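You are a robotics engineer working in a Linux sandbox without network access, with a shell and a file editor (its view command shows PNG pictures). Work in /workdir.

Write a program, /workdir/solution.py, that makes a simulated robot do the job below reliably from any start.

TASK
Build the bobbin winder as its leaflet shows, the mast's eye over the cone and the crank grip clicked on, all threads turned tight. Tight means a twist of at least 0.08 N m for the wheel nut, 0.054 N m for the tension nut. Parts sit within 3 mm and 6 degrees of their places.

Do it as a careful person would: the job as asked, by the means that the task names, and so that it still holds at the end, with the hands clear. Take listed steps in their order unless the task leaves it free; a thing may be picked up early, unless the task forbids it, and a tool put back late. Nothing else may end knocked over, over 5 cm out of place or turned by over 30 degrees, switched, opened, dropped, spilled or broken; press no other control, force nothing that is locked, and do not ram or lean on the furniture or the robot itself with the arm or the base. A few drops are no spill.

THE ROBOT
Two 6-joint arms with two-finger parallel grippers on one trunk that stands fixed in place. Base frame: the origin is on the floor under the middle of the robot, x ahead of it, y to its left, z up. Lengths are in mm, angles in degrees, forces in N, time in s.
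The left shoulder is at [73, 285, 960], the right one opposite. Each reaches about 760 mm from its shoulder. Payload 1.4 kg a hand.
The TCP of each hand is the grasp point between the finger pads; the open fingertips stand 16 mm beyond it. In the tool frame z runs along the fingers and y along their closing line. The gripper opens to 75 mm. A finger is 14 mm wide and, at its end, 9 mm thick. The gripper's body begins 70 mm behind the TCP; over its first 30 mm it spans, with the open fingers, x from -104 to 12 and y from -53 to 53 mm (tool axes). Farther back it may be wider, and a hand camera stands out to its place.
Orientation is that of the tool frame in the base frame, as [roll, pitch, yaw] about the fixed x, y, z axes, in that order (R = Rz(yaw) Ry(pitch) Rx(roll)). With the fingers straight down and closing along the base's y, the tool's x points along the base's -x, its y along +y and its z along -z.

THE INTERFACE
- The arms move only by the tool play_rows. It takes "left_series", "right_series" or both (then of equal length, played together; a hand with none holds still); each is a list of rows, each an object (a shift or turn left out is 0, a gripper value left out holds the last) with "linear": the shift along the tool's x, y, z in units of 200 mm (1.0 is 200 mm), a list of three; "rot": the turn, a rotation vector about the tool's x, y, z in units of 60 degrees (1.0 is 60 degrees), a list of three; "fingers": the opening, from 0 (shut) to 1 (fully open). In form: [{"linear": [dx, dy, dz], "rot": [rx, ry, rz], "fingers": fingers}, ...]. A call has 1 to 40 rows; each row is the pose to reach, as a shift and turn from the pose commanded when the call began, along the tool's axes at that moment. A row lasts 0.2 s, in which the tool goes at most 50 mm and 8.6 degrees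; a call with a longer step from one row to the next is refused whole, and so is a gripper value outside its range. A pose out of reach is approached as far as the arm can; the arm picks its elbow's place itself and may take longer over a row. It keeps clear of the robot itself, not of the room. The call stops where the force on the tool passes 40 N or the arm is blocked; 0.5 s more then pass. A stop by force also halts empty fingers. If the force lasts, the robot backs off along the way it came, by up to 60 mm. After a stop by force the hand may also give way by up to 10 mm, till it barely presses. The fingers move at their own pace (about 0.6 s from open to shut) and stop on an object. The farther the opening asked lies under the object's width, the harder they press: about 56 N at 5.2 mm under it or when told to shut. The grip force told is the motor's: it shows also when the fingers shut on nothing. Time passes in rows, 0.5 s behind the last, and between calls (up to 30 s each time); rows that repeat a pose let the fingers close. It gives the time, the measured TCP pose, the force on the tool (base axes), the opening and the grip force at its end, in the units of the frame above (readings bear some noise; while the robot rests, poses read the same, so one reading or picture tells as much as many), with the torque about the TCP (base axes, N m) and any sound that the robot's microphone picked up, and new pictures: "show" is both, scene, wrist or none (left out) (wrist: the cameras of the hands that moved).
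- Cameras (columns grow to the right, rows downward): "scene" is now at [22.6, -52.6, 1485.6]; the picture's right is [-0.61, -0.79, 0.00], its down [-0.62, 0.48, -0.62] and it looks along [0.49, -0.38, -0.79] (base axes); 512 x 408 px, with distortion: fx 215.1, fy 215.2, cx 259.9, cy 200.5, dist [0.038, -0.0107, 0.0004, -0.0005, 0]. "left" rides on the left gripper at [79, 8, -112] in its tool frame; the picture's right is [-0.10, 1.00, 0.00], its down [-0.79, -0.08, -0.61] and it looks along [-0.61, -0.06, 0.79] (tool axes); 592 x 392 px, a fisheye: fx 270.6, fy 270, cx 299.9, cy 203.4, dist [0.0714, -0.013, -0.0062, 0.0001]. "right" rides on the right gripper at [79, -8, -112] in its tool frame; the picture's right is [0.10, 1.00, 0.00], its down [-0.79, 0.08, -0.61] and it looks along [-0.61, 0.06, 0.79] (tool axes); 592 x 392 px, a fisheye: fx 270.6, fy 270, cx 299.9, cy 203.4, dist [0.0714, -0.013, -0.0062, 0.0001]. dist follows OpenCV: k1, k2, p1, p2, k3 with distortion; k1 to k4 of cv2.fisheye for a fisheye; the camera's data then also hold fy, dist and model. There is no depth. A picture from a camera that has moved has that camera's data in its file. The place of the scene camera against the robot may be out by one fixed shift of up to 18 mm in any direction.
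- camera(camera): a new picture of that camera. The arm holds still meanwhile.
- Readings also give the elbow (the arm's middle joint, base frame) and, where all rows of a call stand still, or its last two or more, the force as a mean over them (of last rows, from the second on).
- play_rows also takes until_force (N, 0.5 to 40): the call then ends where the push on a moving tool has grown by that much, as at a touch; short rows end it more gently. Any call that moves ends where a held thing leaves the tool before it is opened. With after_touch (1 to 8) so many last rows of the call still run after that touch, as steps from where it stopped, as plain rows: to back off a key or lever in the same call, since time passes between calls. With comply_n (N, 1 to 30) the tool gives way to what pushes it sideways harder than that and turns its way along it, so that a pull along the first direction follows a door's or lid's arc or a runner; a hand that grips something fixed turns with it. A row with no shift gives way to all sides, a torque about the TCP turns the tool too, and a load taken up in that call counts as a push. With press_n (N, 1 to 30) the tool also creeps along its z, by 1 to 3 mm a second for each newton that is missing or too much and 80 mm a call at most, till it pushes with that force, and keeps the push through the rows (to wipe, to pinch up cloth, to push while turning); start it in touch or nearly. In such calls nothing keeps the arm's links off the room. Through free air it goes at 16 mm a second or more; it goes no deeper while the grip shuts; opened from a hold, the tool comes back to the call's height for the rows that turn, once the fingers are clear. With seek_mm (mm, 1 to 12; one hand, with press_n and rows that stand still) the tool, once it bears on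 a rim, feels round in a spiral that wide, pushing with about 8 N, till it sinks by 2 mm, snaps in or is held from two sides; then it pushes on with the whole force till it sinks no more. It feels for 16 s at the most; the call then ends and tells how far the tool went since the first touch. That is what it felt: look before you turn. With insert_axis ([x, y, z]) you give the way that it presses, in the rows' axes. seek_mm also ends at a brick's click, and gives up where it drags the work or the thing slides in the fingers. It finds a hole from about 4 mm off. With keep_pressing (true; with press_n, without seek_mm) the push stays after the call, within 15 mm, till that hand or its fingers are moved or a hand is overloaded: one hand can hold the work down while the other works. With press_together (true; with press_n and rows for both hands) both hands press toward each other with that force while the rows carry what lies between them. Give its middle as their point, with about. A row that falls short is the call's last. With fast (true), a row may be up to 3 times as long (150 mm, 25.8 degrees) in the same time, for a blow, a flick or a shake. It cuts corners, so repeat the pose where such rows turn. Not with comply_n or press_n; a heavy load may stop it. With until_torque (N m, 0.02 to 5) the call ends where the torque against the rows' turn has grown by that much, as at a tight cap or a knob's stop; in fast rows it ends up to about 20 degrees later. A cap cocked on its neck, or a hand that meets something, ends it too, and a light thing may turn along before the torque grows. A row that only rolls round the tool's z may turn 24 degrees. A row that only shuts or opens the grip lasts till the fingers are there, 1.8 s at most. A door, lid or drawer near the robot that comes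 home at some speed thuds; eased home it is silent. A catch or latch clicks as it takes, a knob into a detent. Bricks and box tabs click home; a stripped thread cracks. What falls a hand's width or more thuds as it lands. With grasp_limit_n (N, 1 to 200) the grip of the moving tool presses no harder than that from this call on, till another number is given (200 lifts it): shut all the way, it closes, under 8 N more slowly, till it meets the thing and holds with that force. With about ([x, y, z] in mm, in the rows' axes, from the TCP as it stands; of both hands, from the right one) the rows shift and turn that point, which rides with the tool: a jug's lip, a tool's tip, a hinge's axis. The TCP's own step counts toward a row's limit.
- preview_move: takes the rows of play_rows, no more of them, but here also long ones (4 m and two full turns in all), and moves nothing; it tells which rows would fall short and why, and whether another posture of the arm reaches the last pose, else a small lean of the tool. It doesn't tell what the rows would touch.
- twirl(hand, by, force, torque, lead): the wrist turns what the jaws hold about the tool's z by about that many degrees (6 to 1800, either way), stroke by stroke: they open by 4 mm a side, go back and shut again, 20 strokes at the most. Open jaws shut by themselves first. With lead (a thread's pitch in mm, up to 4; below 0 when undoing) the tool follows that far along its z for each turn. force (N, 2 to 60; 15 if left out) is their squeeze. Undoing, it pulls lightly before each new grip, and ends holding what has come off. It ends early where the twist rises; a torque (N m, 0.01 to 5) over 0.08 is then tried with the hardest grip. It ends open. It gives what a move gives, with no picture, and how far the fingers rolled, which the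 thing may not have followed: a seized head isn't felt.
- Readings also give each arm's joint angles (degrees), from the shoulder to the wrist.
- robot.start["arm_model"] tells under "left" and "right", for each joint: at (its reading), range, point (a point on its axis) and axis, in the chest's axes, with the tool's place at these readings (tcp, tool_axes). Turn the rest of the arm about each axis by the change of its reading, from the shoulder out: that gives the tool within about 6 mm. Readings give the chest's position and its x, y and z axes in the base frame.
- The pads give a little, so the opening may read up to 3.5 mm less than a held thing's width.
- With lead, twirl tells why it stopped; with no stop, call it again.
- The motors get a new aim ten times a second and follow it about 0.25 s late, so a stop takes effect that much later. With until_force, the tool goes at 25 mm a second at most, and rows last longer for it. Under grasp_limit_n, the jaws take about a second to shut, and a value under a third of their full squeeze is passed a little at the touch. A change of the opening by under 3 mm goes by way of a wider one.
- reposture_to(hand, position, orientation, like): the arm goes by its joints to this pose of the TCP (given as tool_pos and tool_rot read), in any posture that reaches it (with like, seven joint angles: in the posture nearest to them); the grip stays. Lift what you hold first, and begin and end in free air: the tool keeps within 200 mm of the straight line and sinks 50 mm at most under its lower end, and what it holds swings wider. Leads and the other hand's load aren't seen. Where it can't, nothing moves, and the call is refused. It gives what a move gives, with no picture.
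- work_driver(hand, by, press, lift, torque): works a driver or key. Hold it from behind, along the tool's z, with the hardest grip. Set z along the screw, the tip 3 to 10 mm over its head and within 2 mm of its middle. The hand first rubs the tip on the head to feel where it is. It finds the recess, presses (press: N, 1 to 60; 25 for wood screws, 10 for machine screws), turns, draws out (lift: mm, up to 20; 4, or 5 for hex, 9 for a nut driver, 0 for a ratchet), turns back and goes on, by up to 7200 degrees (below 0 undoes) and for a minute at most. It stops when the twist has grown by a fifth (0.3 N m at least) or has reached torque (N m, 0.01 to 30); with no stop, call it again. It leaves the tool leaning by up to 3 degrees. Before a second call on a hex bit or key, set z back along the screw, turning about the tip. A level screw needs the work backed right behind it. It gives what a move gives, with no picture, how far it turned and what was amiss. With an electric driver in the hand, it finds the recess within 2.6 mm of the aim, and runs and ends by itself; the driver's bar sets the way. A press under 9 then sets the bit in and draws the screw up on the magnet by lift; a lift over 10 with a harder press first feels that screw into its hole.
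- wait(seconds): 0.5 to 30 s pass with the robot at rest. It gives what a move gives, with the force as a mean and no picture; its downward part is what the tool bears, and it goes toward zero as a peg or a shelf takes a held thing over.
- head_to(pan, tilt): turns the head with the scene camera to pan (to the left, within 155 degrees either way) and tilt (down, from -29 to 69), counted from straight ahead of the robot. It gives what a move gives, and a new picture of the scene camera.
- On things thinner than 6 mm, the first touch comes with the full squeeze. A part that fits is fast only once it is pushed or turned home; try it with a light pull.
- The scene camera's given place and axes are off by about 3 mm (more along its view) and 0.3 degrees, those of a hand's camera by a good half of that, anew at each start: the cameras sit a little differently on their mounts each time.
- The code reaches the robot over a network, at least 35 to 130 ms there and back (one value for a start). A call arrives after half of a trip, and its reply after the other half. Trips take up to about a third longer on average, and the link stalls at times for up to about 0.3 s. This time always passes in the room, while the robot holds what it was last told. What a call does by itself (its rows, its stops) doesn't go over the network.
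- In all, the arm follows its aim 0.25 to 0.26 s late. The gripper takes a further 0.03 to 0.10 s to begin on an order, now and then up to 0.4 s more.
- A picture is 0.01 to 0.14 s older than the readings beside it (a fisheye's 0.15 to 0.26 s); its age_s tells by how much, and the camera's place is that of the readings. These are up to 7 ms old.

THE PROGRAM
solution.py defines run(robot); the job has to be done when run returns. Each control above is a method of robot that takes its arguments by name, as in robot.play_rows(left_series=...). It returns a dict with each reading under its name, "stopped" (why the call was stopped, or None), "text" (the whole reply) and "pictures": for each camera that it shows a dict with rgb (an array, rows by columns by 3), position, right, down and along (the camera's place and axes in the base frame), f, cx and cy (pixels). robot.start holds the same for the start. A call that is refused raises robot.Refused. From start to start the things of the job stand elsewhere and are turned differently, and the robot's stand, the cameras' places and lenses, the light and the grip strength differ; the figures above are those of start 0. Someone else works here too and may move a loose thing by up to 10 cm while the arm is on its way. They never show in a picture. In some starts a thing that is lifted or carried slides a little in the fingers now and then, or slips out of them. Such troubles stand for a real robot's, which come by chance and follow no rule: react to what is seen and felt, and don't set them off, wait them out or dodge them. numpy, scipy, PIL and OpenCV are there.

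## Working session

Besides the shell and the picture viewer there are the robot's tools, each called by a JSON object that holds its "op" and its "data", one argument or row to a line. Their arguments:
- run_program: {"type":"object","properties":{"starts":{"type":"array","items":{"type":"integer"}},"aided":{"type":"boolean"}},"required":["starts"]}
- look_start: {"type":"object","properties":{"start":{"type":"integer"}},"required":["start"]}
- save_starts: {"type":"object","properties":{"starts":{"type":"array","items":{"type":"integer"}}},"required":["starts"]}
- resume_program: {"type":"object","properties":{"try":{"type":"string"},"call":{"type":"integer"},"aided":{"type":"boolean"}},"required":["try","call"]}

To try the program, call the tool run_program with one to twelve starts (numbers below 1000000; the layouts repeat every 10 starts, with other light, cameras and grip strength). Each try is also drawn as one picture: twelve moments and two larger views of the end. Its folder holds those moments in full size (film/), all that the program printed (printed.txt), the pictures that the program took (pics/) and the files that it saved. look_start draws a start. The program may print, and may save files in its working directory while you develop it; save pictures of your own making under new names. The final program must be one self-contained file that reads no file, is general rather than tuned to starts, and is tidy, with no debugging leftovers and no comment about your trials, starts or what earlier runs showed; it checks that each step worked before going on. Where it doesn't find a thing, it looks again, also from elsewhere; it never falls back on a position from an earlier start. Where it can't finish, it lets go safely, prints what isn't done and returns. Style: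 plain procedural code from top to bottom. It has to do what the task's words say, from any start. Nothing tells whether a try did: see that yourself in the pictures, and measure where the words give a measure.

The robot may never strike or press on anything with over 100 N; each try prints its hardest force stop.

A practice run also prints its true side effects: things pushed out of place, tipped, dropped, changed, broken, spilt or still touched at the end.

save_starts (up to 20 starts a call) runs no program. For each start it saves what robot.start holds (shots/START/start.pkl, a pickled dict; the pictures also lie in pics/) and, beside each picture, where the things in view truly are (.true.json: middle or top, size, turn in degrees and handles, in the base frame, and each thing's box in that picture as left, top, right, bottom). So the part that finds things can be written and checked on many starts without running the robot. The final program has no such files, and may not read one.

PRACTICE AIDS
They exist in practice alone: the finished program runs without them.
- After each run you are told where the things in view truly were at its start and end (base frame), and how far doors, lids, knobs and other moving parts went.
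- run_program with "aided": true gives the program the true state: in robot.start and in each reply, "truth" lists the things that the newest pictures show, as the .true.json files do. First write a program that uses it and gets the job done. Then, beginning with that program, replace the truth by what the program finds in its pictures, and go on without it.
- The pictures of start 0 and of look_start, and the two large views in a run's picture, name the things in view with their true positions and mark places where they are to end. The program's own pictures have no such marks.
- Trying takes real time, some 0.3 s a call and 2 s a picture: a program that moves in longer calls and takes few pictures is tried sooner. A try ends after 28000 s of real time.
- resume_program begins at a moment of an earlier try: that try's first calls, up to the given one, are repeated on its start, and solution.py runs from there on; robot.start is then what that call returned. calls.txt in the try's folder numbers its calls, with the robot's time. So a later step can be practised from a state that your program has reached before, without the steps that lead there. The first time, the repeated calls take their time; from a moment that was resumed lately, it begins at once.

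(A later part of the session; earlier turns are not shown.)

```bash
cd /workdir && cat src/d_see.py
```

```text
# ------------------------------------------------------------------ pictures

# Ridges of the +y finger that show in its hand's camera, from the pad outward.
FINGER_BACK = np.array([(5.9, 2.7, 14.7), (7.75, 6.4, -14.3), (8.4, 14.5, -35.3)])
FINGER_FRONT = np.array([(-6.4, 0, 14.7), (-17.1, 0, 2.7), (-34.6, 0, -24.3)])


def camera_pose(picture):
    left, _, right = np.linalg.svd(np.column_stack([picture["right"], picture["down"], picture["along"]]))
    return pose(left @ right, picture["position"])


def project(view, points):
    """Pixels of points that are given in the camera's frame."""
    lens, k = view.lens, view.lens["dist"]
    x, y, z = np.moveaxis(points, -1, 0)
    r = np.hypot(x, y) + 1e-9
    if lens["model"] == "fisheye":
        angle = np.minimum(np.arctan2(r, z), 1.5)
        scale = angle * np.polyval([*k[::-1], 1], angle ** 2) / r
        x, y = x * scale, y * scale
    else:
        x, y = x / np.maximum(z, r / 1.8), y / np.maximum(z, r / 1.8)
        q = x * x + y * y
        scale = np.polyval([k[4], k[1], k[0], 1], q)
        x, y = x * scale + 2 * k[2] * x * y + k[3] * (q + 2 * x * x), y * scale + k[2] * (q + 2 * y * y) + 2 * k[3] * x * y
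    return np.stack([x * lens["f"] + lens["cx"], y * lens["fy"] + lens["cy"]], -1)


def pixels(view, points):
    return project(view, apply(inv(view.T), points))


def rays(view, uv):
    """Directions in the base frame of these pixels."""
    lens = view.lens
    matrix = np.array([[lens["f"], 0, lens["cx"]], [0, lens["fy"], lens["cy"]], [0, 0, 1]])
    undistort = cv2.fisheye.undistortPoints if lens["model"] == "fisheye" else cv2.undistortPoints
    xy = undistort(np.array(uv, float).reshape(-1, 1, 2), matrix, np.array(lens["dist"], float))[:, 0]
    return unit(np.column_stack([xy, np.ones(len(xy))])) @ view.T[:3, :3].T


def at_height(view, uv, z):
    along = rays(view, uv)
    return view.T[:3, 3] + along * ((z - view.T[2, 3]) / np.minimum(along[:, 2:], -0.02))


def sample(image, uv, smooth=cv2.INTER_LINEAR):
    """The image's values at these pixels; zero outside it."""
    flat = np.reshape(uv, (-1, 2)).astype(np.float32)
    padded = np.resize(flat, (len(flat) // 1024 + 1, 1024, 2))
    values = cv2.remap(image, padded, None, smooth).reshape(-1, *image.shape[2:])
    return values[:len(flat)].reshape(np.shape(uv)[:-1] + image.shape[2:])


def shown(view, uv):
    return sample(view.open, uv, cv2.INTER_NEAREST) > 0


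def mount(hand, fault=None):
    """The camera's pose in the tool frame."""
    arm = job.arms[hand]
    return arm.mount @ motion((arm.fault if fault is None else fault)[..., 6:])


def eye_of(view, fault=None):
    return tool_at(view.hand, view.q + bend(view.hand, view.q, view.play, fault)) @ mount(view.hand, fault)


def view_of(picture, hand=None):
    """A picture with its camera's pose and a mask of the pixels that the hand leaves open."""
    lens = {key: picture[key] for key in ("f", "fy", "cx", "cy", "dist", "model")}
    view = Record(rgb=picture["rgb"], lens=lens, hand=hand, T=camera_pose(picture))
    view.open = np.zeros(view.rgb.shape[:2], np.uint8)
    view.open[3:-3, 3:-3] = 1
    if hand:
        arm = job.arms[hand]
        view.q, view.play, view.width = arm.q, arm.play, arm.width
        view.T = eye_of(view)
        rows, columns = np.indices(view.open.shape)
        view.open[np.hypot(columns - lens["cx"], rows - lens["cy"]) > 300] = 0
        hidden = np.zeros_like(view.open)
        hidden[272:, 125:475] = 1
        outline = np.vstack([[(6, 0, 15)], FINGER_BACK, [(8, 23, -48), (8, 26, -66), (-20, 20, -75), (-60, 0, -62)], FINGER_FRONT[::-1]])
        for side in (1, -1):
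            finger = (outline + [0, arm.width / 2, 0]) * [1, side, 1]
            cv2.fillPoly(hidden, [project(view, apply(inv(mount(hand)), finger)).round().astype(np.int32)], 1)
        view.open[cv2.dilate(hidden, np.ones((5, 5), np.uint8)) > 0] = 0
    return view


def look(hand):
    return view_of(job.robot.camera(camera=hand)["pictures"][hand], hand)


# ------------------------------------------------------------------ outlines

def circuit(s, gap):
    """Centres and outward directions of points round a solid."""
    a, b = s.half
    count = max(4, int(np.pi / 2 * s.r.max() / gap)) if s.r.max() > 1 else 1
    corners = np.array([(a, b), (-a, b), (-a, -b), (a, -b), (a, b)])
    centres, angles = [], []
    for k in range(4):
        straight = int(np.ceil(norm(corners[k + 1] - corners[k]) / gap))
        share = np.r_[np.zeros(count), (np.arange(straight) + 0.5) / max(straight, 1)]
        centres.append(corners[k] + share[:, None] * (corners[k + 1] - corners[k]))
        angles.append((k + np.r_[(np.arange(count) + 0.5) / count, np.ones(straight)]) * np.pi / 2)
    centres, angles = np.vstack(centres), np.concatenate(angles)
    return np.column_stack([centres, 0 * angles]), np.column_stack([np.cos(angles), np.sin(angles), 0 * angles])


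def solid_edges(s, eye, gap):
    """Rows of place, tangent, outward direction and weight (1 for the outline, 0.5 for a ridge)."""
    eye = apply(inv(s.T), eye)
    centres, out = circuit(s, gap)
    r, z = np.r_[s.bore, s.r, s.bore, s.bore], np.r_[s.z[0], s.z, s.z[-1], s.z[0]]
    dr, dz = np.diff(r), np.diff(z)
    length = np.hypot(dr, dz) + 1e-9
    nr, nz = dz / length, -dr / length
    facing = nr[:, None] * (np.sum((eye - centres) * out, 1) - r[:-1, None]) + nz[:, None] * (eye[2] - z[:-1, None])
    rows = []
    for i in range(1, len(r) - (1 if s.bore else 2)):
        below, above = facing[i - 1] > 0, facing[i] > 0
        if dr[i - 1] * dz[i] - dz[i - 1] * dr[i] > 0:
            sharp = nr[i - 1] * nr[i] + nz[i - 1] * nz[i] < 0.75
            rows.append(np.column_stack([centres + r[i] * out + z[i] * UP, np.cross(UP, out),
                                         unit((nr[i - 1] + nr[i]) * out + (nz[i - 1] + nz[i]) * UP),
                                         np.where(below != above, 1, 0.5)])[(below != above) | (below & sharp)])
    for i in np.flatnonzero(dz[:len(r) - 3] > 1.5):
        following = np.roll(facing[i], -1)
        for k in np.flatnonzero((facing[i] > 0) != (following > 0)):
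            share, j = facing[i, k] / (facing[i, k] - following[k]), (k + 1) % len(out)
            side, centre = unit(out[k] + share * (out[j] - out[k])), centres[k if abs(out[k, :2]).min() > 1e-6 else j]
            count = int(length[i] / gap) + 1
            along = (np.arange(count)[:, None] + 0.5) / count
            rest = np.r_[unit(dr[i] * side + dz[i] * UP), nr[i] * side + nz[i] * UP, 1]
            rows.append(np.column_stack([centre + (r[i] + along * dr[i]) * side + (z[i] + along * dz[i]) * UP, np.tile(rest, (count, 1))]))
    E = np.vstack(rows)
    return np.column_stack([apply(s.T, E[:, :3]), E[:, 3:6] @ s.T[:3, :3].T, E[:, 6:9] @ s.T[:3, :3].T, E[:, 9]])


def hides(s, points, eye, grow=0.0):
    """Which points the solid hides from the eye."""
    back = inv(s.T)
    points = apply(back, points)
    way = apply(back, eye) - points
    way[abs(way) < 1e-6] = 1e-6
    wide = s.half + s.r.max() + grow
    a, b = (np.r_[-wide, s.z[0] - grow] - points) / way, (np.r_[wide, s.z[-1] + grow] - points) / way
    enter, leave = np.maximum(np.minimum(a, b).max(1), 0), np.minimum(np.maximum(a, b).min(1), 1)
    hit = leave > enter
    if hit.any():
        share = enter[hit, None] + (leave - enter)[hit, None] * (np.arange(24) + 0.5) / 24
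        inside = points[hit, None] + share[..., None] * way[hit, None]
        radius = norm(np.maximum(abs(inside[..., :2]) - s.half, 0), axis=-1)
        hit[hit] = ((radius < np.interp(inside[..., 2], s.z, s.r) + grow) & (radius >= s.bore - grow)).any(1)
    return hit


def outline(view, shape, T, cover=()):
    """The edges of a shape at T that neither it nor the solids in cover hide, in the shape's frame."""
    eye = apply(inv(T), view.T[:3, 3])
    gap = np.clip(norm(eye) / 130, 1, 3)
    E = np.vstack([solid_edges(s, eye, gap * (2.5 if s.half.max() > 20 else 1)) for s in shape])
    for s in shape:
        E = E[~hides(s, E[:, :3] + 0.3 * E[:, 6:9] + 0.3 * unit(eye - E[:, :3]), eye)]
    for s in cover:
        E = E[~hides(s, apply(T, E[:, :3] + 2.5 * unit(eye - E[:, :3])), view.T[:3, 3], 0.8)]
    return E


def in_picture(view, E, T):
    """Pixels and outward normals of edge points."""
    seen = inv(view.T) @ T
    uv, ahead, outside = project(view, apply(seen, E[:, :3] + 0.1 * np.array([0 * E[:, :3], E[:, 3:6], E[:, 6:9]])))
    normal = unit(ahead - uv)[:, ::-1] * [1, -1]
    return uv, normal * np.where(np.sum(normal * (outside - uv), 1) < 0, -1, 1)[:, None]


def nearest_edges(image, uv, normal, reach):
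    """Distance along each normal to the likeliest edge in the picture, and that edge's contrast."""
    offsets = np.arange(-reach - 1, reach + 1.01, 0.5)
    colours = sample(image, uv[:, None] + offsets[:, None] * normal[:, None], cv2.INTER_CUBIC)
    slope = norm(colours[:, 2:] - colours[:, :-2], axis=2)
    contrast = (slope / (colours[:, 1:-1].mean(2) + 25))[:, 1:-1]
    contrast = contrast * ((slope[:, 1:-1] >= slope[:, :-2]) & (slope[:, 1:-1] > slope[:, 2:]))
    best = np.argmax(np.clip(contrast, 0, 0.15) ** 0.5 * np.exp(-0.5 * (offsets[2:-2] / (0.6 * reach)) ** 2), 1)
    i = np.arange(len(uv))
    a, b, c = slope[i, best], slope[i, best + 1], slope[i, best + 2]
    return offsets[best + 2] + 0.25 * np.clip((a - c) / np.minimum(a - 2 * b + c, -1e-6), -1, 1), contrast[i, best]


def fit_edges(view, edges_at, T, spread, reaches, expected=None):
    """Fits edges to the picture from the pose T on. spread is the doubt about the expected pose.

    Gives the pose, what the picture tells about it (info), the share of edges that were met
    (score) and their number.
    """
    image, expected, grown = view.rgb.astype(np.float32), T if expected is None else expected, 0.0
    prior = np.zeros((7, 7))
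    prior[:6, :6], prior[6, 6] = inv(spread) if np.ndim(spread) == 2 else np.diag(1 / np.square(spread)), 1 / 0.2 ** 2
    for reach in reaches:
        E, uv, normal = edges_at(T)
        if len(E) < 8:
            return Record(T=expected, info=np.zeros((6, 6)), score=0.0, count=0, view=view)
        offset, contrast = nearest_edges(image, uv, normal, reach)
        offset = offset - grown
        met = np.clip(contrast / 0.06, 0, 1) ** 2 / (1 + (offset / (0.3 * reach + 0.2)) ** 2) ** 2
        moved = project(view, apply(inv(view.T) @ T, E[:, :3] + 0.05 * np.eye(3)[:, None]))
        slopes = np.sum((moved - uv) * normal, -1).T / 0.05
        J = np.column_stack([np.radians(np.cross(E[:, :3], slopes)), slopes, np.ones(len(E))])
        weight = met * E[:, 9] / (0.45 * reach) ** 2
        info = J.T @ (J * weight[:, None])
        step = np.linalg.solve(info + prior, J.T @ (weight * offset) - prior @ np.r_[step_of(inv(expected) @ T), grown])
        T, grown = T @ motion(step[:6]), grown + step[6]
    info = info[:6, :6] - np.outer(info[6, :6], info[6, :6]) / (info[6, 6] + prior[6, 6])
    return Record(T=T, info=info, score=np.average(met, weights=E[:, 9]), count=len(E), view=view)


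def visible_edges(view, shape, T, cover):
    E = outline(view, shape, T, cover)
    uv, normal = in_picture(view, E, T)
    keep = shown(view, uv)
    return E[keep], uv[keep], normal[keep]


def slopes_of(view):
    logs = cv2.GaussianBlur(np.log(view.rgb.astype(np.float32) + 20), (0, 0), 0.9)
    return cv2.Sobel(logs, -1, 1, 0) / 8, cv2.Sobel(logs, -1, 0, 1) / 8


def edge_strength(slopes, uv, normal):
    across = sample(slopes[0], uv) * normal[..., :1] + sample(slopes[1], uv) * normal[..., 1:]
    return np.minimum(norm(across, axis=-1), 0.1)


def fit(view, shape, T, spread, search=0.0, cover=()):
    """Fits a shape that is expected at T; first it is looked for within search mm in the level plane."""
    start, distance = T, norm(T[:3, 3] - view.T[:3, 3])
    E, uv, normal = visible_edges(view, shape, T, cover)
    if search and len(E) > 8:
        grid = np.arange(0, search + 0.1, distance / 200)
        grid = np.r_[-grid[:0:-1], grid]
        shifts = np.stack(np.meshgrid(grid, grid, [0]), -1).reshape(-1, 3)
        some = slice(None, None, len(E) // 90 + 1)
        places = pixels(view, apply(T, E[some, :3]) + shifts[:, None])
        scores = (edge_strength(slopes_of(view), places, normal[some]) * shown(view, places)) @ E[some, 9]
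        start = shift(*shifts[np.argmax(scores * (1 - 0.2 * (norm(shifts, axis=1) / search) ** 2))]) @ T
    return fit_edges(view, lambda at: visible_edges(view, shape, at, cover), start, spread, (4, 3, 3, 2, 2), T)


def fit_fingers(view):
    rows = []
    for ridge, out in ((FINGER_BACK, (0, 1, 0)), (FINGER_FRONT, (-1, -1, 0))):
        for a, b in zip(ridge, ridge[1:]):
            points = a + np.linspace(0.08, 0.92, 12)[:, None] * (b - a) + [0, view.width / 2, 0]
            rows.append(np.column_stack([points, np.tile(np.r_[unit(b - a), out, 1], (12, 1))]))
    E = np.vstack(rows)
    E = np.vstack([E, E * [1, -1, 1, 1, -1, 1, 1, -1, 1, 1]])
    return fit_edges(view, lambda at: (E, *in_picture(view, E, at)), view.T @ inv(mount(view.hand)),
                     (0.3, 0.3, 0.3, 2, 2, 2), (8, 6, 4, 3, 2, 2))


# ------------------------------------------------------------------ calibration

FAULT_SPREAD = np.array([0.9, 0.9, 0.9, 1.5, 1.8, 2.2, 0.25, 0.25, 0.25, 1.6, 1.6, 2.2])


def remember(found, site=None):
    """Keeps a fit for the calibration: of a thing that stands at this site, or of the hand's own fingers."""
    view = found.view
    doubt = np.array([0.15, 0.15, 0.15, 0.6, 0.6, 0.6] if site else [0.1, 0.1, 0.1, 0.5, 0.5, 0.5])
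    weight = found.info - found.info @ np.linalg.solve(found.info + np.diag(doubt ** -2), found.info)
    job.sightings.append(Record(hand=view.hand, q=view.q, play=view.play, seen=inv(view.T) @ found.T,
                                weight=weight, site=site, slopes=None))


def sighting_miss(s, fault):
    if s.site is None:
        return step_of(mount(s.hand, fault) @ s.seen)
    return step_of(inv(s.site.T) @ eye_of(s, fault) @ s.seen)


def calibrate():
    """Adjusts both arms' joint and camera faults, and the sites, to all sightings."""
    sites = list({id(s.site): s.site for s in job.sightings if s.site}.values())
    column = {id(site): 24 + 3 * i for i, site in enumerate(sites)}
    prior = np.r_[np.tile(FAULT_SPREAD, 2), np.full(3 * len(sites), 30.0)] ** -2
    for _ in range(3):
        info = np.diag(prior)
        pull = -prior * np.r_[job.arms["left"].fault, job.arms["right"].fault, np.zeros(3 * len(sites))]
        for s in job.sightings:
            fault = job.arms[s.hand].fault
            miss = sighting_miss(s, fault)
            if s.slopes is None:
                s.slopes = (sighting_miss(s, fault + 0.01 * np.eye(12)) - miss).T / 0.01
            J, used = s.slopes, 12 * HANDS.index(s.hand) + np.arange(12)
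            if s.site:
                J, used = np.column_stack([J, -np.eye(6)[:, 2:5]]), np.r_[used, column[id(s.site)] + np.arange(3)]
            weight = s.weight / (1 + miss @ s.weight @ miss / 20)
            info[np.ix_(used, used)] += J.T @ weight @ J
            pull[used] -= J.T @ weight @ miss
        step = np.linalg.solve(info, pull)
        for i, hand in enumerate(HANDS):
            job.arms[hand].fault = job.arms[hand].fault + step[12 * i:12 * i + 12]
        for site in sites:
            site.T = site.T @ motion(np.r_[0, 0, step[column[id(site)]:][:3], 0])
```

```bash
cd /workdir && cat src/e_room.py src/g_handle.py
```

```text
# ------------------------------------------------------------------ the room

LEAFLET_WIDTH, LEAFLET_LEAN = 416.0, 20.0
LEAFLET = [solid([(0.1, 0), (0.1, 312)], at=turn("y", LEAFLET_LEAN) @ shift(1.5, 0, 0), half=(1.5, LEAFLET_WIDTH / 2))]
PLATFORM = box((-250, -400, 800), (165, 400, 855))


def flat_map(view, frame, xs, ys):
    """The picture laid on a grid in the frame's xy plane, as log colours; NaN where it shows nothing."""
    x, y = np.meshgrid(xs, ys, indexing="ij")
    uv = pixels(view, apply(frame, np.stack([x, y, 0 * x], -1)))
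    return np.where(shown(view, uv)[..., None], np.log(sample(view.rgb, uv).astype(np.float32) + 10), np.nan)


def band(grey, rows, columns):
    """For each cell, the mean over a rectangle that is given relative to it."""
    mean = cv2.blur(grey, (columns[1] - columns[0], rows[1] - rows[0]))
    return np.roll(mean, (-(rows[0] + rows[1]) // 2, -(columns[0] + columns[1]) // 2), (0, 1))


def best_place(view, centre, yaws, reach, rate, z=0.0):
    """The level pose round centre that rate likes best; rate gets a grey map with cells of 4 mm."""
    grid, best = np.arange(-reach - 300, reach + 300, 4.0), (-np.inf, None)
    for yaw in yaws:
        frame = shift(centre[0], centre[1], TABLE) @ turn("z", yaw)
        grey = flat_map(view, frame @ shift(0, 0, z), grid, grid).mean(2)
        scores = rate(np.nan_to_num(grey, nan=np.nanmedian(grey)).astype(np.float32))[75:-75, 75:-75]
        i, j = np.unravel_index(np.argmax(scores), scores.shape)
        if scores[i, j] > best[0]:
            best = scores[i, j], frame @ shift(grid[i + 75], grid[j + 75], 0)
    return best


def rate_base(grey):
    """A dark, even plate of 260 x 100 mm with something lighter on all sides."""
    inside = np.maximum.reduce([band(grey, (a, a + 15), (-10, 10)) for a in (-30, -15, 0, 15)])
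    sides = [band(grey, (a, a + 28), c) for a in (-28, 0) for c in ((-19, -15), (15, 19))]
    sides += [band(grey, r, (-10, 10)) for r in ((-39, -35), (35, 39))]
    steps = np.minimum(np.array(sides) - inside, 0.5)
    return steps.mean(0) + steps.min(0)


def rate_leaflet(grey):
    """The light foot of the leaflet, with the darker table before it."""
    steps = [band(grey, (0, 3), (c, c + 26)) - band(grey, (-3, 0), (c, c + 26)) for c in range(-52, 52, 26)]
    return np.minimum(steps, 0.7).mean(0)


def centre_leaflet(view, leaflet):
    """Shifts the leaflet along its foot to where its two sides show."""
    ys, half = np.arange(-340, 340, 2.0), int(LEAFLET_WIDTH / 4)
    grey = flat_map(view, leaflet @ turn("y", LEAFLET_LEAN - 90), np.arange(10, 150, 4.0), ys).mean(2)
    rise = np.clip(np.nan_to_num(grey[:, 4:] - grey[:, :-4]), -0.5, 0.5).sum(0)
    return leaflet @ shift(0, ys[half + 2:][np.argmax(rise[:-2 * half] - rise[2 * half:])], 0)


def find_tape(view):
    """The bench's frame: on the rightmost yellow tape, with x along it and away from the robot."""
    ys, found = np.arange(-700, 500, 3.0), []
    for yaw in np.arange(-85, 85, 1.0):
        r, g, b = np.moveaxis(flat_map(view, turn("z", yaw) @ shift(0, 0, TABLE), np.arange(200, 900, 8.0), ys), 2, 0)
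        yellow = np.nan_to_num(g - b - abs(r - g))
        ridge = np.clip(yellow - np.maximum(np.roll(yellow, 5, 1), np.roll(yellow, -5, 1)), -0.02, 0.25).mean(0)
        found += [(score, yaw, y) for score, y in zip(np.convolve(ridge, [0.25, 0.5, 0.25], "same"), ys) if score > 0.02]
    score, yaw, y = max(found, default=(0, 0, 0))
    score, yaw, y = max([f for f in found if f[0] > 0.6 * score and f[2] < y - 300] or [(score, yaw, y)])
    return score, turn("z", yaw) @ shift(0, y, TABLE)


def find_bench(view):
    """The poses of the bench (level with the leaflet's foot), the leaflet and the base, or None."""
    tape_score, bench = find_tape(view)
    yaw = heading(bench[:3, 0])
    leaflet_score, leaflet = max((best_place(view, apply(bench, (x, -250, 0)), yaw + np.arange(-7, 8), 100, rate_leaflet)
                                  for x in (550, 700, 850)), key=lambda found: found[0])
    leaflet = centre_leaflet(view, leaflet)
    bench = bench @ shift((inv(bench) @ leaflet)[0, 3], 0, 0)
    _, base = best_place(view, apply(bench, (-170, -220, 0)), range(0, 180, 5), 140, rate_base, 15)
    base_score, base = best_place(view, base[:3, 3], heading(base[:3, 0]) + np.arange(-4, 5), 16, rate_base, 15)
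    return (bench, leaflet, base) if tape_score > 0.04 and leaflet_score > 0.3 and base_score > 0.25 else None


def find_wall(views, bench):
    """How far right of the tape the table meets the side wall."""
    ys, steps = np.arange(-760, -440, 2.0), 0
    for view in views:
        grey = flat_map(view, bench, np.arange(-380, 120, 5.0), ys).mean(2)
        steps = steps + np.clip(np.nan_to_num(np.roll(grey, 3, 1) - np.roll(grey, -3, 1)), -0.3, 0.3).sum(0)
    return -ys[4:-4][np.argmax(np.convolve(steps, np.ones(5), "same")[4:-4])]


def set_room(bench, leaflet, wall, doubt):
    """Notes the fixed obstacles, each with a padding for the doubt about its place."""
    job.bench, job.leaflet, job.wall = bench, leaflet, wall
    other_leaflet = [solid([(0.1, 0), (0.1, 312)], at=turn("y", LEAFLET_LEAN) @ shift(1.5, 380, 0), half=(1.5, 300))]
    job.room = [(box((-400, -1200, 700), (1500, 1200, TABLE)), 0.0), (PLATFORM, 8.0),
                (placed([box((-1500, -wall - 200, -100), (900, -wall, 900))], bench)[0], doubt),
                (placed(LEAFLET, leaflet)[0], doubt), (placed(other_leaflet, bench)[0], 22.0)]


def viewpoints(hand, target, distances, tilts=range(-20, 50, 10), turns=range(-60, 61, 15)):
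    """Free tool poses from which the hand's camera shows the target above the fingers."""
    distance, tilt, yaw = (a.ravel() for a in np.meshgrid(distances, tilts, turns))
    middle = apply(job.arms[hand].mount, unit(np.array([0, -0.38, 1])) * distance[:, None])
    tools = shift(*target) @ pointing(heading(target - shoulder(hand)) + yaw, tilt) @ pose(place=-middle)
    return tools[gaps_at(hand, tools, 75, obstacles(hand), load_of(hand)).min(-1) > 25]


def sight_base(view, search=0.0, spread=(0.5, 0.5, 0.5, 2, 2, 1.5)):
    """Fits the base in a picture, and keeps a good fit for the calibration."""
    cover = [s for thing in job.things if thing is not job.base and thing.T is not None
             and norm(thing.T[:2, 3] - job.base.T[:2, 3]) < 260 for s in placed(thing.shape, where(thing))]
    found = fit(view, job.base.shape, job.base.T, spread, search, cover)
    found.good = found.score > 0.4 and found.count > 70
    if found.good:
        remember(found, job.base)
    return found


def where(thing):
    for hand, arm in job.arms.items():
        if arm.holds is thing:
            return tool(hand) @ thing.in_hand
    return thing.T


def calibrate_arm(hand):
    """Looks at the base from several sides; gives the pictures."""
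    spots, views, been = viewpoints(hand, job.base.T[:3, 3], (230, 300, 380, 470)), [], []
    if not len(spots):
        return views
    distance = norm(spots[:, :3, 3] - job.base.T[:3, 3], axis=1)
    joints = joints_for(hand, spots)
    been.append(np.argmin(abs(distance - 220) + 3 * abs(joints[:, 5]) + abs(lean(spots) - 170)))
    for _ in range(5):
        been.append(np.argmax(norm(joints[:, None] - joints[been], axis=2).min(1) - 0.15 * distance))
    for spot in spots[been[:1] + sorted(been[1:], key=lambda i: joints[i, 5])]:
        travel(hand, spot, 75)
        view = look(hand)
        fingers = fit_fingers(view)
        if fingers.score > 0.45:
            remember(fingers)
        known = sum(s.hand == hand and s.site is job.base for s in job.sightings)
        if not any(s.site for s in job.sightings):
            job.base.T = max((job.base.T @ turn("z", a) for a in (0, 180)),
                             key=lambda T: fit(view, job.base.shape, T, (3, 3, 4, 30, 30, 10), 45).score)
        sight_base(view, *((45, (3, 3, 4, 30, 30, 10)) if known < 2 else (20, (1.5, 1.5, 2, 10, 10, 5))))
        calibrate()
        views.append(view)
    return views


def new_thing(kind, T=None, shape=None):
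    thing = Record(kind=kind, shape=shape or SHAPES[kind], T=T, in_hand=None)
    job.things.append(thing)
    return thing


def wake(robot):
    """Takes over the robot's start readings and draws both arms back."""
    vars(job).clear()
    vars(job).update(robot=robot, things=[], sightings=[], room=[(PLATFORM, 8.0)], arms={
        hand: Record(q=None, aim=None, play=0.0, droop=np.zeros(6), fault=np.zeros(12), holds=None) for hand in HANDS})
    note_readings(robot.start)
    for hand, arm in job.arms.items():
        arm.mount = inv(arm.aim) @ camera_pose(robot.start["pictures"][hand])
    for hand in HANDS:
        call("reposture_to", hand=hand, position=robot.start[hand + "_tool_pos"], orientation=robot.start[hand + "_tool_rot"])
    for hand in HANDS:
        slide(hand, parking(hand), 25)


def survey_room():
    """Finds the bench and the base with the head camera, then calibrates both arms on the base."""
    first = job.robot.start["head pan, tilt"][0]
    for pan, tilt in ((first, 55), (first - 20, 50), (first + 20, 50), (0, 45)):
        scene = view_of(call("head_to", pan=pan, tilt=tilt)["pictures"]["scene"])
        found = find_bench(scene)
        if found:
            break
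    else:
        raise Trouble("the bench and the winder's base were not found")
    bench, leaflet, base = found
    wall = find_wall([scene], bench)
    set_room(bench, leaflet, wall, 25.0)
    job.base, views = new_thing("base", base), []
    for hand in sorted(HANDS, key=lambda h: norm(shoulder(h) - base[:3, 3])):
        views += calibrate_arm(hand)
        park(hand)
    offset = shift(*(job.base.T - base)[:3, 3])
    set_room(offset @ bench, offset @ leaflet, wall, 8.0)
    return views


# ------------------------------------------------------------------ picking and placing

# For each kind: the width where it is held, the height of the fingers' lowest corner over its foot, the squeeze.
GRIPS = {"washer": (22, -3, 20), "wheel": (26, 13, 40), "wheel nut": (22, 2, 25), "crank grip": (17, 17, 40),
         "spindle": (18, 15, 30), "tyre": (27, 2, 20), "bobbin": (20, 1.5, 15), "disc": (26, -3, 20),
         "spring": (11, 5, 12), "tension nut": (18, 2, 25), "rod": (6, 55, 40), "seat": (20, 11, 30), "cone": (27, 62, 25)}
TILTS, TURNS = np.meshgrid(np.arange(0, 61, 5.0), np.arange(-100, 101, 10.0), indexing="ij")


def grasp_at(foot, yaw, tilt, low):
    """The tool pose at which the fingertips straddle an upright part, down to low above its foot."""
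    height = low + 7 * (np.cos(np.radians(tilt)) + abs(np.sin(np.radians(tilt))))
    return pose(place=foot + np.multiply.outer(height, UP)) @ pointing(yaw, tilt) @ shift(0, 0, -9)


def rate_grasps(hand, foot, part, opening, rise, slabs):
    """The cost of holding the part at this place for each tilt and turn; also the yaws."""
    yaws = heading(foot - shoulder(hand)) + TURNS
    tools = shift(0, 0, np.array([2, 0.4 * rise, rise])[:, None, None]) @ grasp_at(foot, yaws, TILTS, GRIPS[part.kind][1])
    gaps = gaps_at(hand, tools, opening, slabs).min(0)
    cost = np.sum(np.maximum(12 - gaps, 0) ** 2, -1) / 12 + 1000 * (gaps.min(-1) < 1)
    cost += np.maximum(10 - room_in_joints(joints_for(hand, tools)).min(0), 0) + (TURNS / 35) ** 2
    return cost, yaws


def plan_carry(part, goal, rise):
    """The hand, the tilt and the two yaws with which the part is best taken from where it stands to goal."""
    width, slabs, plans = GRIPS[part.kind][0], obstacles(skip=[part]), []
    for hand in HANDS:
        take, take_yaws = rate_grasps(hand, part.T[:3, 3], part, width + 14, 45, slabs)
        put, put_yaws = rate_grasps(hand, goal, part, width + 8, rise, slabs)
        costs = take.min(1) + put.min(1) + (TILTS[:, 0] / 18) ** 2
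        i = np.argmin(costs)
        plans.append(Record(cost=costs[i], hand=hand, tilt=TILTS[i, 0],
                            take=take_yaws[i, np.argmin(take[i])], put=put_yaws[i, np.argmin(put[i])]))
    return min(plans, key=lambda plan: plan.cost)


def others(part, near):
    return [s for thing in job.things if thing is not part and thing.T is not None
            and norm(where(thing)[:2, 3] - near[:2]) < 200 for s in placed(thing.shape, where(thing))]


def pick(hand, part, yaw, tilt):
    """Takes an upright part."""
    arm, (width, low, squeeze) = job.arms[hand], GRIPS[part.kind]
    part.T = shift(*part.T[:3, 3]) @ turn("z", yaw)
    travel(hand, shift(0, 0, 45) @ grasp_at(part.T[:3, 3], yaw, tilt, low), 75)
    found = fit(look(hand), part.shape, part.T, (0.5, 0.5, 0.5, 6, 6, 0.8), 14, others(part, part.T[:3, 3]))
    T = shift(*found.T[:3, 3]) @ turn("z", yaw)
    goal = grasp_at(T[:3, 3], yaw, tilt, low)
    slide(hand, shift(0, 0, 14) @ goal, 12, width + 14)
    slide(hand, goal, 5)
    settle(hand, goal, 0.7)
    found = fit(look(hand), part.shape, T, (0.5, 0.5, 0.5, 2, 2, 0.5), 3, others(part, part.T[:3, 3]))
    T = shift(*found.T[:3, 3]) @ turn("z", yaw)
    goal = grasp_at(T[:3, 3], yaw, tilt, low)
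    settle(hand, goal, 1.0)
    before = inv(tool(hand)) @ T
    grip(hand, 0, squeeze)
    before[1, 3] = 0
    part.in_hand = part.grasped = before
    arm.holds = part
    slide(hand, shift(0, 0, 45) @ tool(hand), 10)


def sight_held(view, part):
    found = fit(view, part.shape, tool(view.hand) @ part.grasped, (0.8, 2.0, 1.0, 1.2, 0.6, 0.7))
    part.in_hand = inv(tool(view.hand)) @ found.T
    return found
```

```bash
cd /workdir && cat dev/hook.py dev/exp1.py dev/common.py dev/fits.py dev/joints.py; ls runs/009_start23 runs/009_start23/pics | head -80; cat runs/009_start23/log.txt | head -80
```

```text
# ---- dev only
import pickle as _pk, time as _time, sys as _sys, traceback as _tb, os as _os
np.set_printoptions(precision=2,suppress=True,linewidth=200)
class _Proxy:
    def __init__(s,robot): s.r=robot; s.start=robot.start; s.Refused=robot.Refused; s.n=0; s.f=open('calls.pkl','wb'); s.truth={}; s.note('start',{},robot.start); s.last=robot.start
    def note(s,name,k,r):
        for t in r.get('truth',[]):
            key=t['name']
            if key=='tension disc':
                ds=[k_ for k_ in s.truth if k_.startswith(key)]; near=[k_ for k_ in ds if norm(np.subtract(s.truth[k_]['centre'],t['centre']))<5]
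                key=near[0] if near else key+str(len(ds))
            s.truth[key]=t
        rr=dict(r); rr['pictures']={c:{a:b for a,b in p.items() if a!='rgb'} for c,p in r.get('pictures',{}).items()}
        _pk.dump(('call',s.n,name,k,rr),s.f); s.f.flush(); s.last=r if 'clock' in r else s.last
    def __getattr__(s,name):
        def f(**k):
            s.n+=1; r=getattr(s.r,name)(**k); s.note(name,k,r); return r
        return f
def log(*a):
    t=' '.join(str(round(float(x),2)) if isinstance(x,(float,np.floating)) else str(x) for x in a)
    with open('log.txt','a') as f: f.write(f'[{job.robot.n} {job.robot.last["clock"]:.0f}] {t}\n')
def save(*a): _pk.dump(a,job.robot.f); job.robot.f.flush()
_view_of=view_of
def view_of(picture,hand=None):
    v=_view_of(picture,hand); v.n=job.robot.n; save('view',v.n,{k:x for k,x in vars(v).items() if k not in('rgb','open')},{h:(a.fault,a.mount) for h,a in job.arms.items()}); return v
_fit=fit
def fit(view,shape,T,spread,search=0.,cover=()):
    f=_fit(view,shape,T,spread,search,cover); name=[k for k,x in SHAPES.items() if x is shape]
    if _sys._getframe(1).f_code.co_name not in _QUIET: save('fit',view.n,name[0] if name else shape,T,f.T,f.score,f.count,view.T,list(cover))
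    return f
_QUIET=set()
def checkpoint(tag):
    log('CHECKPOINT',tag); st={k:v for k,v in vars(job).items() if k not in('robot',)}
    _pk.dump((st,job.robot.truth),open(f'ckpt_{job.robot.n}.pkl','wb'))
def restore(robot,path):
    st,truth=_pk.load(open(path,'rb')); vars(job).clear(); vars(job).update(st); job.robot=robot; robot.truth=truth
    for t in job.things:
        if t.kind in SHAPES and not getattr(t,'own_shape',False): t.shape=SHAPES[t.kind]
_run=globals().get('run')
def run(robot):
    p=_Proxy(robot); job.robot=p; t0=_time.process_time()
    try: (globals().get('main') or _run)(p)
    except Exception: log(_tb.format_exc()); print(_tb.format_exc()[-400:])
    log('END cpu',_time.process_time()-t0)
NAMES={'washer':'thrust washer','wheel':'drive wheel','wheel nut':'wheel nut','crank grip':'crank grip','spindle':'winder spindle','tyre':'rubber tyre','bobbin':'plastic bobbin','disc':'tension disc0','disc2':'tension disc1','spring':'tension spring','tension nut':'tension nut','rod':'cone rod','seat':'cone seat','cone':'winding cone'}
def from_truth():
    tr=job.robot.truth; b=tr['winder base']; off=job.base.T@inv(shift(*b['centre'][:2],TABLE)@turn('z',b['yaw'])); log('base off',step_of(inv(shift(*b['centre'][:2],TABLE)@turn('z',b['yaw']))@job.base.T))
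    job.parts={}
    for k,n in NAMES.items():
        if n in tr: t=tr[n]; job.parts[k]=new_thing(k.rstrip('2'),shift(*t['centre'][:2],t['foot_top_z'][0]))
        else: log('no truth for',n)
def try_insert(hand,part,at,top,depth,yaw):
    arm=job.arms[hand]
    def goal(B,dz): return shift(*apply(B,(*at,top+dz)))@turn('z',yaw)@inv(part.in_hand)
    def measure(tag):
        v=look(hand); b=sight_base(v); h=sight_held(v,part); e=apply(inv(shift(*apply(b.T,(*at,top)))@turn('z',yaw)),h.T[:3,3])
        log(tag,'err',e,'lean',lean(h.T),'scores',b.score,h.score,'base d',step_of(inv(job.base.T)@b.T),'hand d',step_of(inv(part.grasped)@part.in_hand),'F',arm.force); return b.T,e
    travel(hand,goal(job.base.T,30)); B,e=measure('hover')
    for attempt in range(4):
        slide(hand,goal(B,8),8); slide(hand,goal(B,3.5),3)
        for i in range(4):
            settle(hand,goal(B,3.5),.35); B,e=measure('near')
            if norm(e[:2])<.4: break
        for dz in (0,-3,-depth):
            slide(hand,goal(B,dz),1.5,free=False); e=apply(inv(shift(*apply(B,(*at,top)))@turn('z',yaw)),where(part)[:3,3]); log('down',dz,e,arm.force)
        B2,e=measure('in')
        if e[2]<-2.5: return True
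        B=B2
    return False
def main(robot):
    wake(robot); views=survey_room()
    for h in HANDS: log(h,job.arms[h].fault,sum(s.hand==h and s.site is not None for s in job.sightings),sum(s.hand==h and s.site is None for s in job.sightings))
    from_truth(); checkpoint('survey')
    for name,at,top,depth,rest in (('washer',AXLE,AXLE_TOP,8,PLATE),('disc',POST,POST_TOP,8,COLLAR_TOP),('disc2',POST,POST_TOP,8,COLLAR_TOP+5),('spring',POST,POST_TOP,10,COLLAR_TOP+10)):
        part=job.parts.get(name)
        if part is None: continue
        plan=plan_carry(part,apply(job.base.T,(*at,top-depth)),45); log(name,plan)
        if plan.cost>500: continue
        hand=plan.hand; park(other(hand)); arm=job.arms[hand]
        pick(hand,part,plan.take,plan.tilt); log('width',arm.width,job.robot.last[hand+'_finger_force'],step_of(inv(inv(grasp_at(np.zeros(3),0,plan.tilt,GRIPS[part.kind][1])))@part.in_hand))
        if arm.width<4: arm.holds=None; grip(hand,75); continue
        ok=try_insert(hand,part,at,top,depth,plan.put); log('inserted',ok); print(name,ok,end='; ')
        grip(hand,GRIPS[part.kind][0]+10); arm.holds=None; part.T=job.base.T@shift(*at,rest)
        slide(hand,shift(0,0,45)@tool(hand),10,None); calibrate(); v=look(hand); b=sight_base(v); f=fit(v,part.shape,b.T@shift(*at,rest),(1,1,1,.5,.5,3)); log('after',f.score,(inv(b.T)@f.T)[:3,3])
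        checkpoint(name)
import sys,glob,pickle,time,os
for f in sorted(glob.glob('/workdir/src/*.py')): exec(compile(open(f).read(),f,'exec'),globals())
np.set_printoptions(precision=2,suppress=True,linewidth=200)
def canvas(view,sc=2,g=.7):
    im=cv2.resize(view.rgb[...,::-1],None,fx=sc,fy=sc,interpolation=cv2.INTER_CUBIC); return (255*(im/255.)**g).astype(np.uint8)
def dots(im,uv,sc,col=(0,255,0),r=12):
    for p in np.reshape(uv,(-1,2)):
        if abs(p).max()<2000: cv2.circle(im,tuple(np.round(((p+.5)*sc-.5)*16).astype(int)),r,col,-1,cv2.LINE_AA,4)
def draw(im,view,shape,T,sc,col=(0,255,0),cover=(),r=12): dots(im,visible_edges(view,shape,T,cover)[1],sc,col,r)
def sheet(ims,cols,name='/workdir/out/a.png'):
    H=max(i.shape[0] for i in ims);W=max(i.shape[1] for i in ims)
    ims=[np.pad(i,((0,H-i.shape[0]),(0,W-i.shape[1]),(0,0))) for i in ims]
    while len(ims)%cols: ims.append(ims[0]*0)
    cv2.imwrite(name,np.vstack([np.hstack(ims[i:i+cols]) for i in range(0,len(ims),cols)]))
def label(im,t,at=(3,14),col=(0,255,255)):
    im=np.ascontiguousarray(im); cv2.putText(im,str(t),tuple(map(int,at)),0,.45,col,1,cv2.LINE_AA); return im
def load(run):
    run=sorted(glob.glob(f'/workdir/runs/{run}*'))[-1]; out=[]
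    with open(run+'/calls.pkl','rb') as f:
        while True:
            try: out.append(pickle.load(f))
            except Exception: break
    return run,out
def get_view(run,L,n,hand=None):
    v=[e for e in L if e[0]=='view' and e[1]==n and (hand is None or e[2]['hand']==hand)][-1]; d=v[2]; cam=d['hand'] or 'scene'
    off=int(open(run+'/offset').read()) if os.path.exists(run+'/offset') else 0
    pic=dict([e for e in L if e[0]=='call' and e[1]==n][0][4]['pictures'][cam]); pic['rgb']=cv2.imread(f'{run}/pics/{n+off:03d}_{cam}.png')[...,::-1].copy()
    job.arms={h:Record(fault=f,mount=m,q=d.get('q'),play=d.get('play'),width=d.get('width'),holds=None) for h,(f,m) in v[3].items()}
    view=view_of(pic,d['hand']); view.n=n; return view
def reading(r,h): return pose(Rotation.from_euler('xyz',r[h+'_tool_rot'],degrees=True).as_matrix(),r[h+'_tool_pos'])
# usage: fits.py run zoom(0=whole) n n n ... : overlays of logged fits
exec(open('/workdir/dev/common.py').read())
run,L=load(sys.argv[1]); zoom=float(sys.argv[2]); ims=[]
ns=[]
for a in sys.argv[3:]:
    if '-' in a: lo,hi=map(int,a.split('-')); ns+=[e[1] for e in L if e[0]=='view' and lo<=e[1]<=hi]
    else: ns.append(int(a))
for n in ns:
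    v=get_view(run,L,n); sc=zoom or 1; im=canvas(v,sc); txt=str(n)
    for e in L:
        if e[0]=='fit' and e[1]==n:
            sh=SHAPES[e[2]] if isinstance(e[2],str) else e[2]; v.T=e[7]
            if os.environ.get('RAW') is None: draw(im,v,sh,e[4],sc,(0,255,0) if e[2]=='base' else (0,0,255),e[8],9 if sc<3 else 14)
            txt+=f' {e[2] if isinstance(e[2],str) else "?"} {e[5]:.2f}'
    if zoom:
        w,h=int(230/zoom),int(200/zoom); cy=int(os.environ.get('CY',160)); im=im[int(max(cy-h,0)*sc):int((cy+h)*sc),int((300-w)*sc):int((300+w)*sc)]
    else: im=im[:330]
    ims.append(label(im[::-1,::-1],txt[:70]))
sheet(ims,4 if zoom else 3)
exec(open('/workdir/dev/common.py').read())
run,L=load(sys.argv[1]); h=sys.argv[2]; lo,hi=int(sys.argv[3]),int(sys.argv[4]); aim=None; pq=pa=None
for e in L:
    if e[0]!='call' or 'clock' not in e[4]: continue
    _,n,name,k,r=e; T=reading(r,h)
    if name=='reposture_to' and k['hand']==h: aim=pose(Rotation.from_euler('xyz',k['orientation'],degrees=True).as_matrix(),k['position'])
    if aim is None: continue
    if h+'_series' in k: row=k[h+'_series'][-1]; aim=aim@motion(np.r_[np.array(row.get('rot',[0,0,0]))*60,np.array(row.get('linear',[0,0,0]))*200])
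    if r['stopped']: aim=T
    q=joints_for(h,T); a=joints_for(h,aim)
    if lo<=n<=hi: print(n,len(k.get(h+'_series',[])),'daim',a-pa,'dq',q-pq,'lag',a-q,r[h+'_wrist_force'])
    pq,pa=q,a
runs/009_start23:
calls.pkl
calls.txt
ckpt_108.pkl
ckpt_191.pkl
ckpt_31.pkl
ckpt_67.pkl
film
film.png
log.txt
pics
printed.txt
solution.py

runs/009_start23/pics:
000_left.json
000_left.png
000_right.json
000_right.png
000_scene.json
000_scene.png
006_scene.json
006_scene.png
009_right.json
009_right.png
011_right.json
011_right.png
014_right.json
014_right.png
016_right.json
016_right.png
019_right.json
019_right.png
021_right.json
021_right.png
025_left.json
025_left.png
028_left.json
028_left.png
031_left.json
031_left.png
033_left.json
033_left.png
036_left.json
036_left.png
038_left.json
038_left.png
042_right.json
042_right.png
050_right.json
050_right.png
055_right.json
055_right.png
062_right.json
062_right.png
067_right.json
067_right.png
072_right.json
072_right.png
075_right.json
075_right.png
080_right.json
080_right.png
083_right.json
083_right.png
086_right.json
086_right.png
093_right.json
093_right.png
103_right.json
103_right.png
109_right.json
109_right.png
117_right.json
117_right.png
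124_right.json
124_right.png
129_right.json
129_right.png
132_right.json
[31 64] left [ 0.97  0.02 -0.21  0.57 -1.9  -2.38  0.03 -0.1   0.27 -0.07  0.15 -0.52] 3 6
[31 64] right [-2.38 -0.06 -0.02  0.52 -0.95  1.81 -0.05  0.09 -0.15 -0.58  0.7   0.09] 6 6
[31 64] base off [ 0.    0.   -2.53 23.05  2.56  0.  ]
[31 64] CHECKPOINT survey
[31 64] washer namespace(cost=np.float64(0.05631966871936157), hand='right', tilt=np.float64(0.0), take=np.float64(45.60735300480953), put=np.float64(3.8068668864644253))
[41 80] width 21.0 16.2 [-0.04  0.01  0.06  0.38  0.    0.13]
[43 84] hover err [ 0.94  2.41 32.73] lean 2.11 scores 0.6 0.52 base d [ 0.15 -0.   -0.13  0.05  0.06 -0.15] hand d [ 0.03  2.49  0.   -0.36  0.21 -0.37] F [-0.8 -0.2  0.1]
[49 91] near err [-2.85 -1.22  1.04] lean 0.81 scores 0.64 0.56 base d [ 0.28 -0.05 -0.16 -0.38  0.63  0.11] hand d [ 0.11  1.39 -0.   -0.34 -0.19 -0.18] F [ 0.   0.4 -0.3]
[53 95] near err [-1.2  -0.97  1.13] lean 0.34 scores 0.65 0.51 base d [ 0.18 -0.05 -0.12 -0.59  0.29 -0.16] hand d [-0.02  1.13 -0.   -0.25 -0.21 -0.21] F [-0.6 -0.5 -0.7]
[57 99] near err [ 0.19 -0.36  3.48] lean 0.45 scores 0.62 0.41 base d [ 0.17 -0.06 -0.08 -0.99  0.27  0.06] hand d [-0.04  1.45 -0.   -0.29 -0.07 -0.16] F [-1.2 -0.4  0. ]
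[60 101] near err [-0.26  0.13  3.81] lean 0.65 scores 0.65 0.46 base d [ 0.18 -0.05 -0.12 -0.85  0.42  0.2 ] hand d [-0.08  1.92  0.   -0.23 -0.06 -0.13] F [ 1.  -0.5  0.2]
[61 103] down 0 [-0.05  0.31 -0.15] [ 0.6 -0.6  0.3]
[62 105] down -3 [ 0.09  0.24 -1.22] [0.9 0.2 2.5]
[63 106] down -8 [ 1.88  0.35 -3.43] [-1.4  0.2 -0.4]
[64 106] in err [ 1.92  0.26 -2.88] lean 1.17 scores 0.64 0.48 base d [ 0.18 -0.01 -0.12 -0.93  0.36 -0.32] hand d [-0.04  1.33 -0.   -0.26 -0.11 -0.13] F [-1.4  0.2 -0.4]
[64 106] inserted True
[67 110] after 0.55 [52.1  -0.02 19.03]
[67 110] CHECKPOINT washer
[67 110] disc namespace(cost=np.float64(0.0), hand='right', tilt=np.float64(0.0), take=np.float64(38.148469781765066), put=np.float64(14.651118207431061))
[80 133] width 0.0 1.8 [ 0.38 -0.48  0.01  2.8   0.    1.26]
[81 134] disc2 namespace(cost=np.float64(0.0), hand='right', tilt=np.float64(0.0), take=np.float64(29.266387363636966), put=np.float64(14.651118207431061))
[93 150] width 24.9 16.3 [ 0.31  0.04 -0.19 -0.99  0.   -0.52]
[95 153] hover err [ 0.36  1.43 31.93] lean 2.05 scores 0.64 0.41 base d [-0.04  0.19 -0.17 -0.14  0.01 -0.27] hand d [-0.07 -1.84 -0.    0.31  0.07  0.27] F [-0.6 -0.8  0. ]
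[101 160] near err [ 0.04 -0.11  4.  ] lean 1.29 scores 0.64 0.44 base d [-0.36  0.18 -0.17 -0.3   0.27 -0.39] hand d [ 0.13 -2.69 -0.    0.12  0.15  0.23] F [1.1 1.  3.3]
[102 162] down 0 [ 0.27 -0.13  3.7 ] [-0.2 -0.8  3.7]
[103 164] down -3 [0.68 0.14 2.6 ] [0.3 0.  4.2]
[104 167] down -8 [ 5.38  0.01 -8.3 ] [ 0.9  0.6 -0.2]
[105 167] in err [ 6.32 -0.56 -8.55] lean 2.15 scores 0.61 0.41 base d [-0.36  0.17 -0.11 -0.35 -0.58 -0.28] hand d [ 0.06  0.7   0.    0.25 -0.12  0.1 ] F [ 0.9  0.6 -0.2]
[105 167] inserted True
[108 170] after 0.35 [-25.8  -24.15  33.17]
[108 170] CHECKPOINT disc2
[108 170] spring namespace(cost=np.float64(7.699638795288044), hand='right', tilt=np.float64(0.0), take=np.float64(57.78913002894751), put=np.float64(14.666109671089286))
[120 187] width 10.6 20.1 [-0.08  0.31  0.02 -0.65  0.   -0.09]
[122 190] hover err [ 0.85  1.65 31.64] lean 0.93 scores 0.63 0.41 base d [-0.16  0.11 -0.12  0.28 -0.2  -0.27] hand d [ 0.15  1.27  0.   -0.06 -0.18 -0.02] F [-0.6  0.  -0.2]
[128 197] near err [0.62 0.38 1.91] lean 1.53 scores 0.68 0.61 base d [-0.2   0.18 -0.08 -0.34  0.34  0.43] hand d [ 0.04  0.05  0.    0.45 -0.25 -0.01] F [1.8 0.9 0.1]
[132 201] near err [0.63 0.06 2.92] lean 0.4 scores 0.69 0.54 base d [-0.34  0.14 -0.12 -0.19 -0.22  0.33] hand d [ 0.14  0.43  0.    0.32 -0.3   0.  ] F [0.9 0.6 0.5]
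[136 204] near err [-0.06 -0.18  3.4 ] lean 0.74 scores 0.66 0.53 base d [-0.24  0.13 -0.1   0.02  0.29  0.44] hand d [ 0.09 -0.19  0.    0.52 -0.24  0.01] F [ 0.6  0.3 -0.6]
[137 206] down 0 [0.33 0.27 3.36] [-0.1 -0.8  0. ]
[138 208] down -3 [ 0.42 -0.43  0.59] [-0.5  0.1  1.5]
[139 211] down -10 [ 0.48 -0.2   0.29] [0.9 1.2 4.9]
[140 211] in err [-0.11 -0.62  0.74] lean 0.3 scores 0.67 0.41 base d [-0.36  0.21 -0.04 -0.53  0.06 -0.14] hand d [ 0.05  0.43 -0.   -0.05 -0.21 -0.04] F [0.9 1.2 4.9]
[146 217] near err [ 0.16 -0.14  3.06] lean 0.55 scores 0.65 0.44 base d [-0.41  0.02 -0.16  0.22 -0.21  0.25] hand d [ 0.13 -0.2   0.    0.35 -0.3  -0.09] F [-0.8  0.   0.7]
[147 219] down 0 [0.45 1.14 0.61] [-1.7  0.4 -0.1]
[148 221] down -3 [1.45 0.64 0.22] [0.5 0.2 2.9]
[149 223] down -10 [ 1.5   0.67 -0.07] [0.3 0.6 5.5]
[150 223] in err [1.11 0.96 0.64] lean 0.46 scores 0.69 0.45 base d [-0.38  0.09 -0.16  0.22  0.24 -0.37] hand d [ 0.07 -0.41 -0.    0.34 -0.2   0.  ] F [0.3 0.6 5.5]
[156 230] near err [-1.87  0.02  0.57] lean 0.95 scores 0.66 0.45 base d [-0.25  0.17 -0.08 -0.67 -0.16  0.23] hand d [-0.05  0.5   0.   -0.25 -0.11 -0.07] F [ 1.2 -0.1 -0.2]
[160 233] near err [0.64 0.72 3.31] lean 0.58 scores 0.65 0.44 base d [-0.38  0.19 -0.18  0.17  0.02  0.26] hand d [ 0.12 -0.1  -0.    0.09 -0.19 -0.04] F [ 0.9  0.6 -0.1]
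[164 237] near err [ 0.13 -0.02  3.33] lean 0.07 scores 0.67 0.46 base d [-0.44  0.13 -0.13  0.19 -0.08  0.04] hand d [ 0.17 -0.13 -0.    0.07 -0.31 -0.04] F [-1.1  0.7  0. ]
[165 239] down 0 [ 0.72 -0.41  0.74] [ 0.5 -0.1  1. ]
[166 240] down -3 [0.84 0.1  0.63] [1.7 0.3 3.1]
[167 243] down -10 [ 0.9  -0.2   0.25] [1.3 0.6 4.9]
[168 243] in err [ 0.76 -0.34  0.67] lean 0.3 scores 0.66 0.45 base d [-0.37  0.15 -0.12 -0.08  0.26 -0.37] hand d [ 0.08 -0.13  0.    0.26 -0.29 -0.05] F [1.3 0.6 4.9]
[174 249] near err [-1.37  0.06  1.24] lean 0.23 scores 0.67 0.47 base d [-0.34  0.16 -0.12 -0.16 -0.02  0.35] hand d [ 0.1  -0.11 -0.    0.09 -0.28 -0.05] F [ 0.5 -0.8  0.2]
[178 253] near err [-1.21  0.11  1.26] lean 0.38 scores 0.64 0.43 base d [-0.31  0.14 -0.07 -0.43 -0.17  0.42] hand d [ 0.06  0.03 -0.   -0.02 -0.21 -0.09] F [ 1.1  0.7 -0.1]
[180 254] near err [0.55 0.2  2.99] lean 0.49 scores 0.66 0.49 base d [-0.36  0.19 -0.04 -0.49 -0.28  0.36] hand d [ 0.06 -0.45  0.    0.36 -0.1  -0.07] F [ 0.2  0.3 -1.2]
[184 258] near err [ 0.05 -0.93  3.31] lean 0.43 scores 0.67 0.48 base d [-0.35  0.1  -0.03 -0.16 -0.43  0.32] hand d [ 0.09 -0.32  0.    0.14 -0.21 -0.06] F [-0.4 -0.2  1.4]
[185 260] down 0 [0.02 0.36 0.49] [0.5 0.7 0.6]
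[186 262] down -3 [0.12 0.14 0.19] [-0.3 -0.2  2.6]
[187 264] down -10 [ 0.24  0.4  -0.11] [-0.3  0.7  5.9]
[188 264] in err [-0.16  0.35  0.62] lean 0.36 scores 0.67 0.49 base d [-0.35  0.29 -0.05 -0.55  0.07 -0.52] hand d [ 0.1  -0.46  0.    0.29 -0.23 -0.07] F [-0.3  0.7  5.9]
[188 264] inserted False
[191 267] after 0.36 [-25.6  -23.94  39.67]
[191 267] CHECKPOINT spring
[191 267] END cpu 18.6
```

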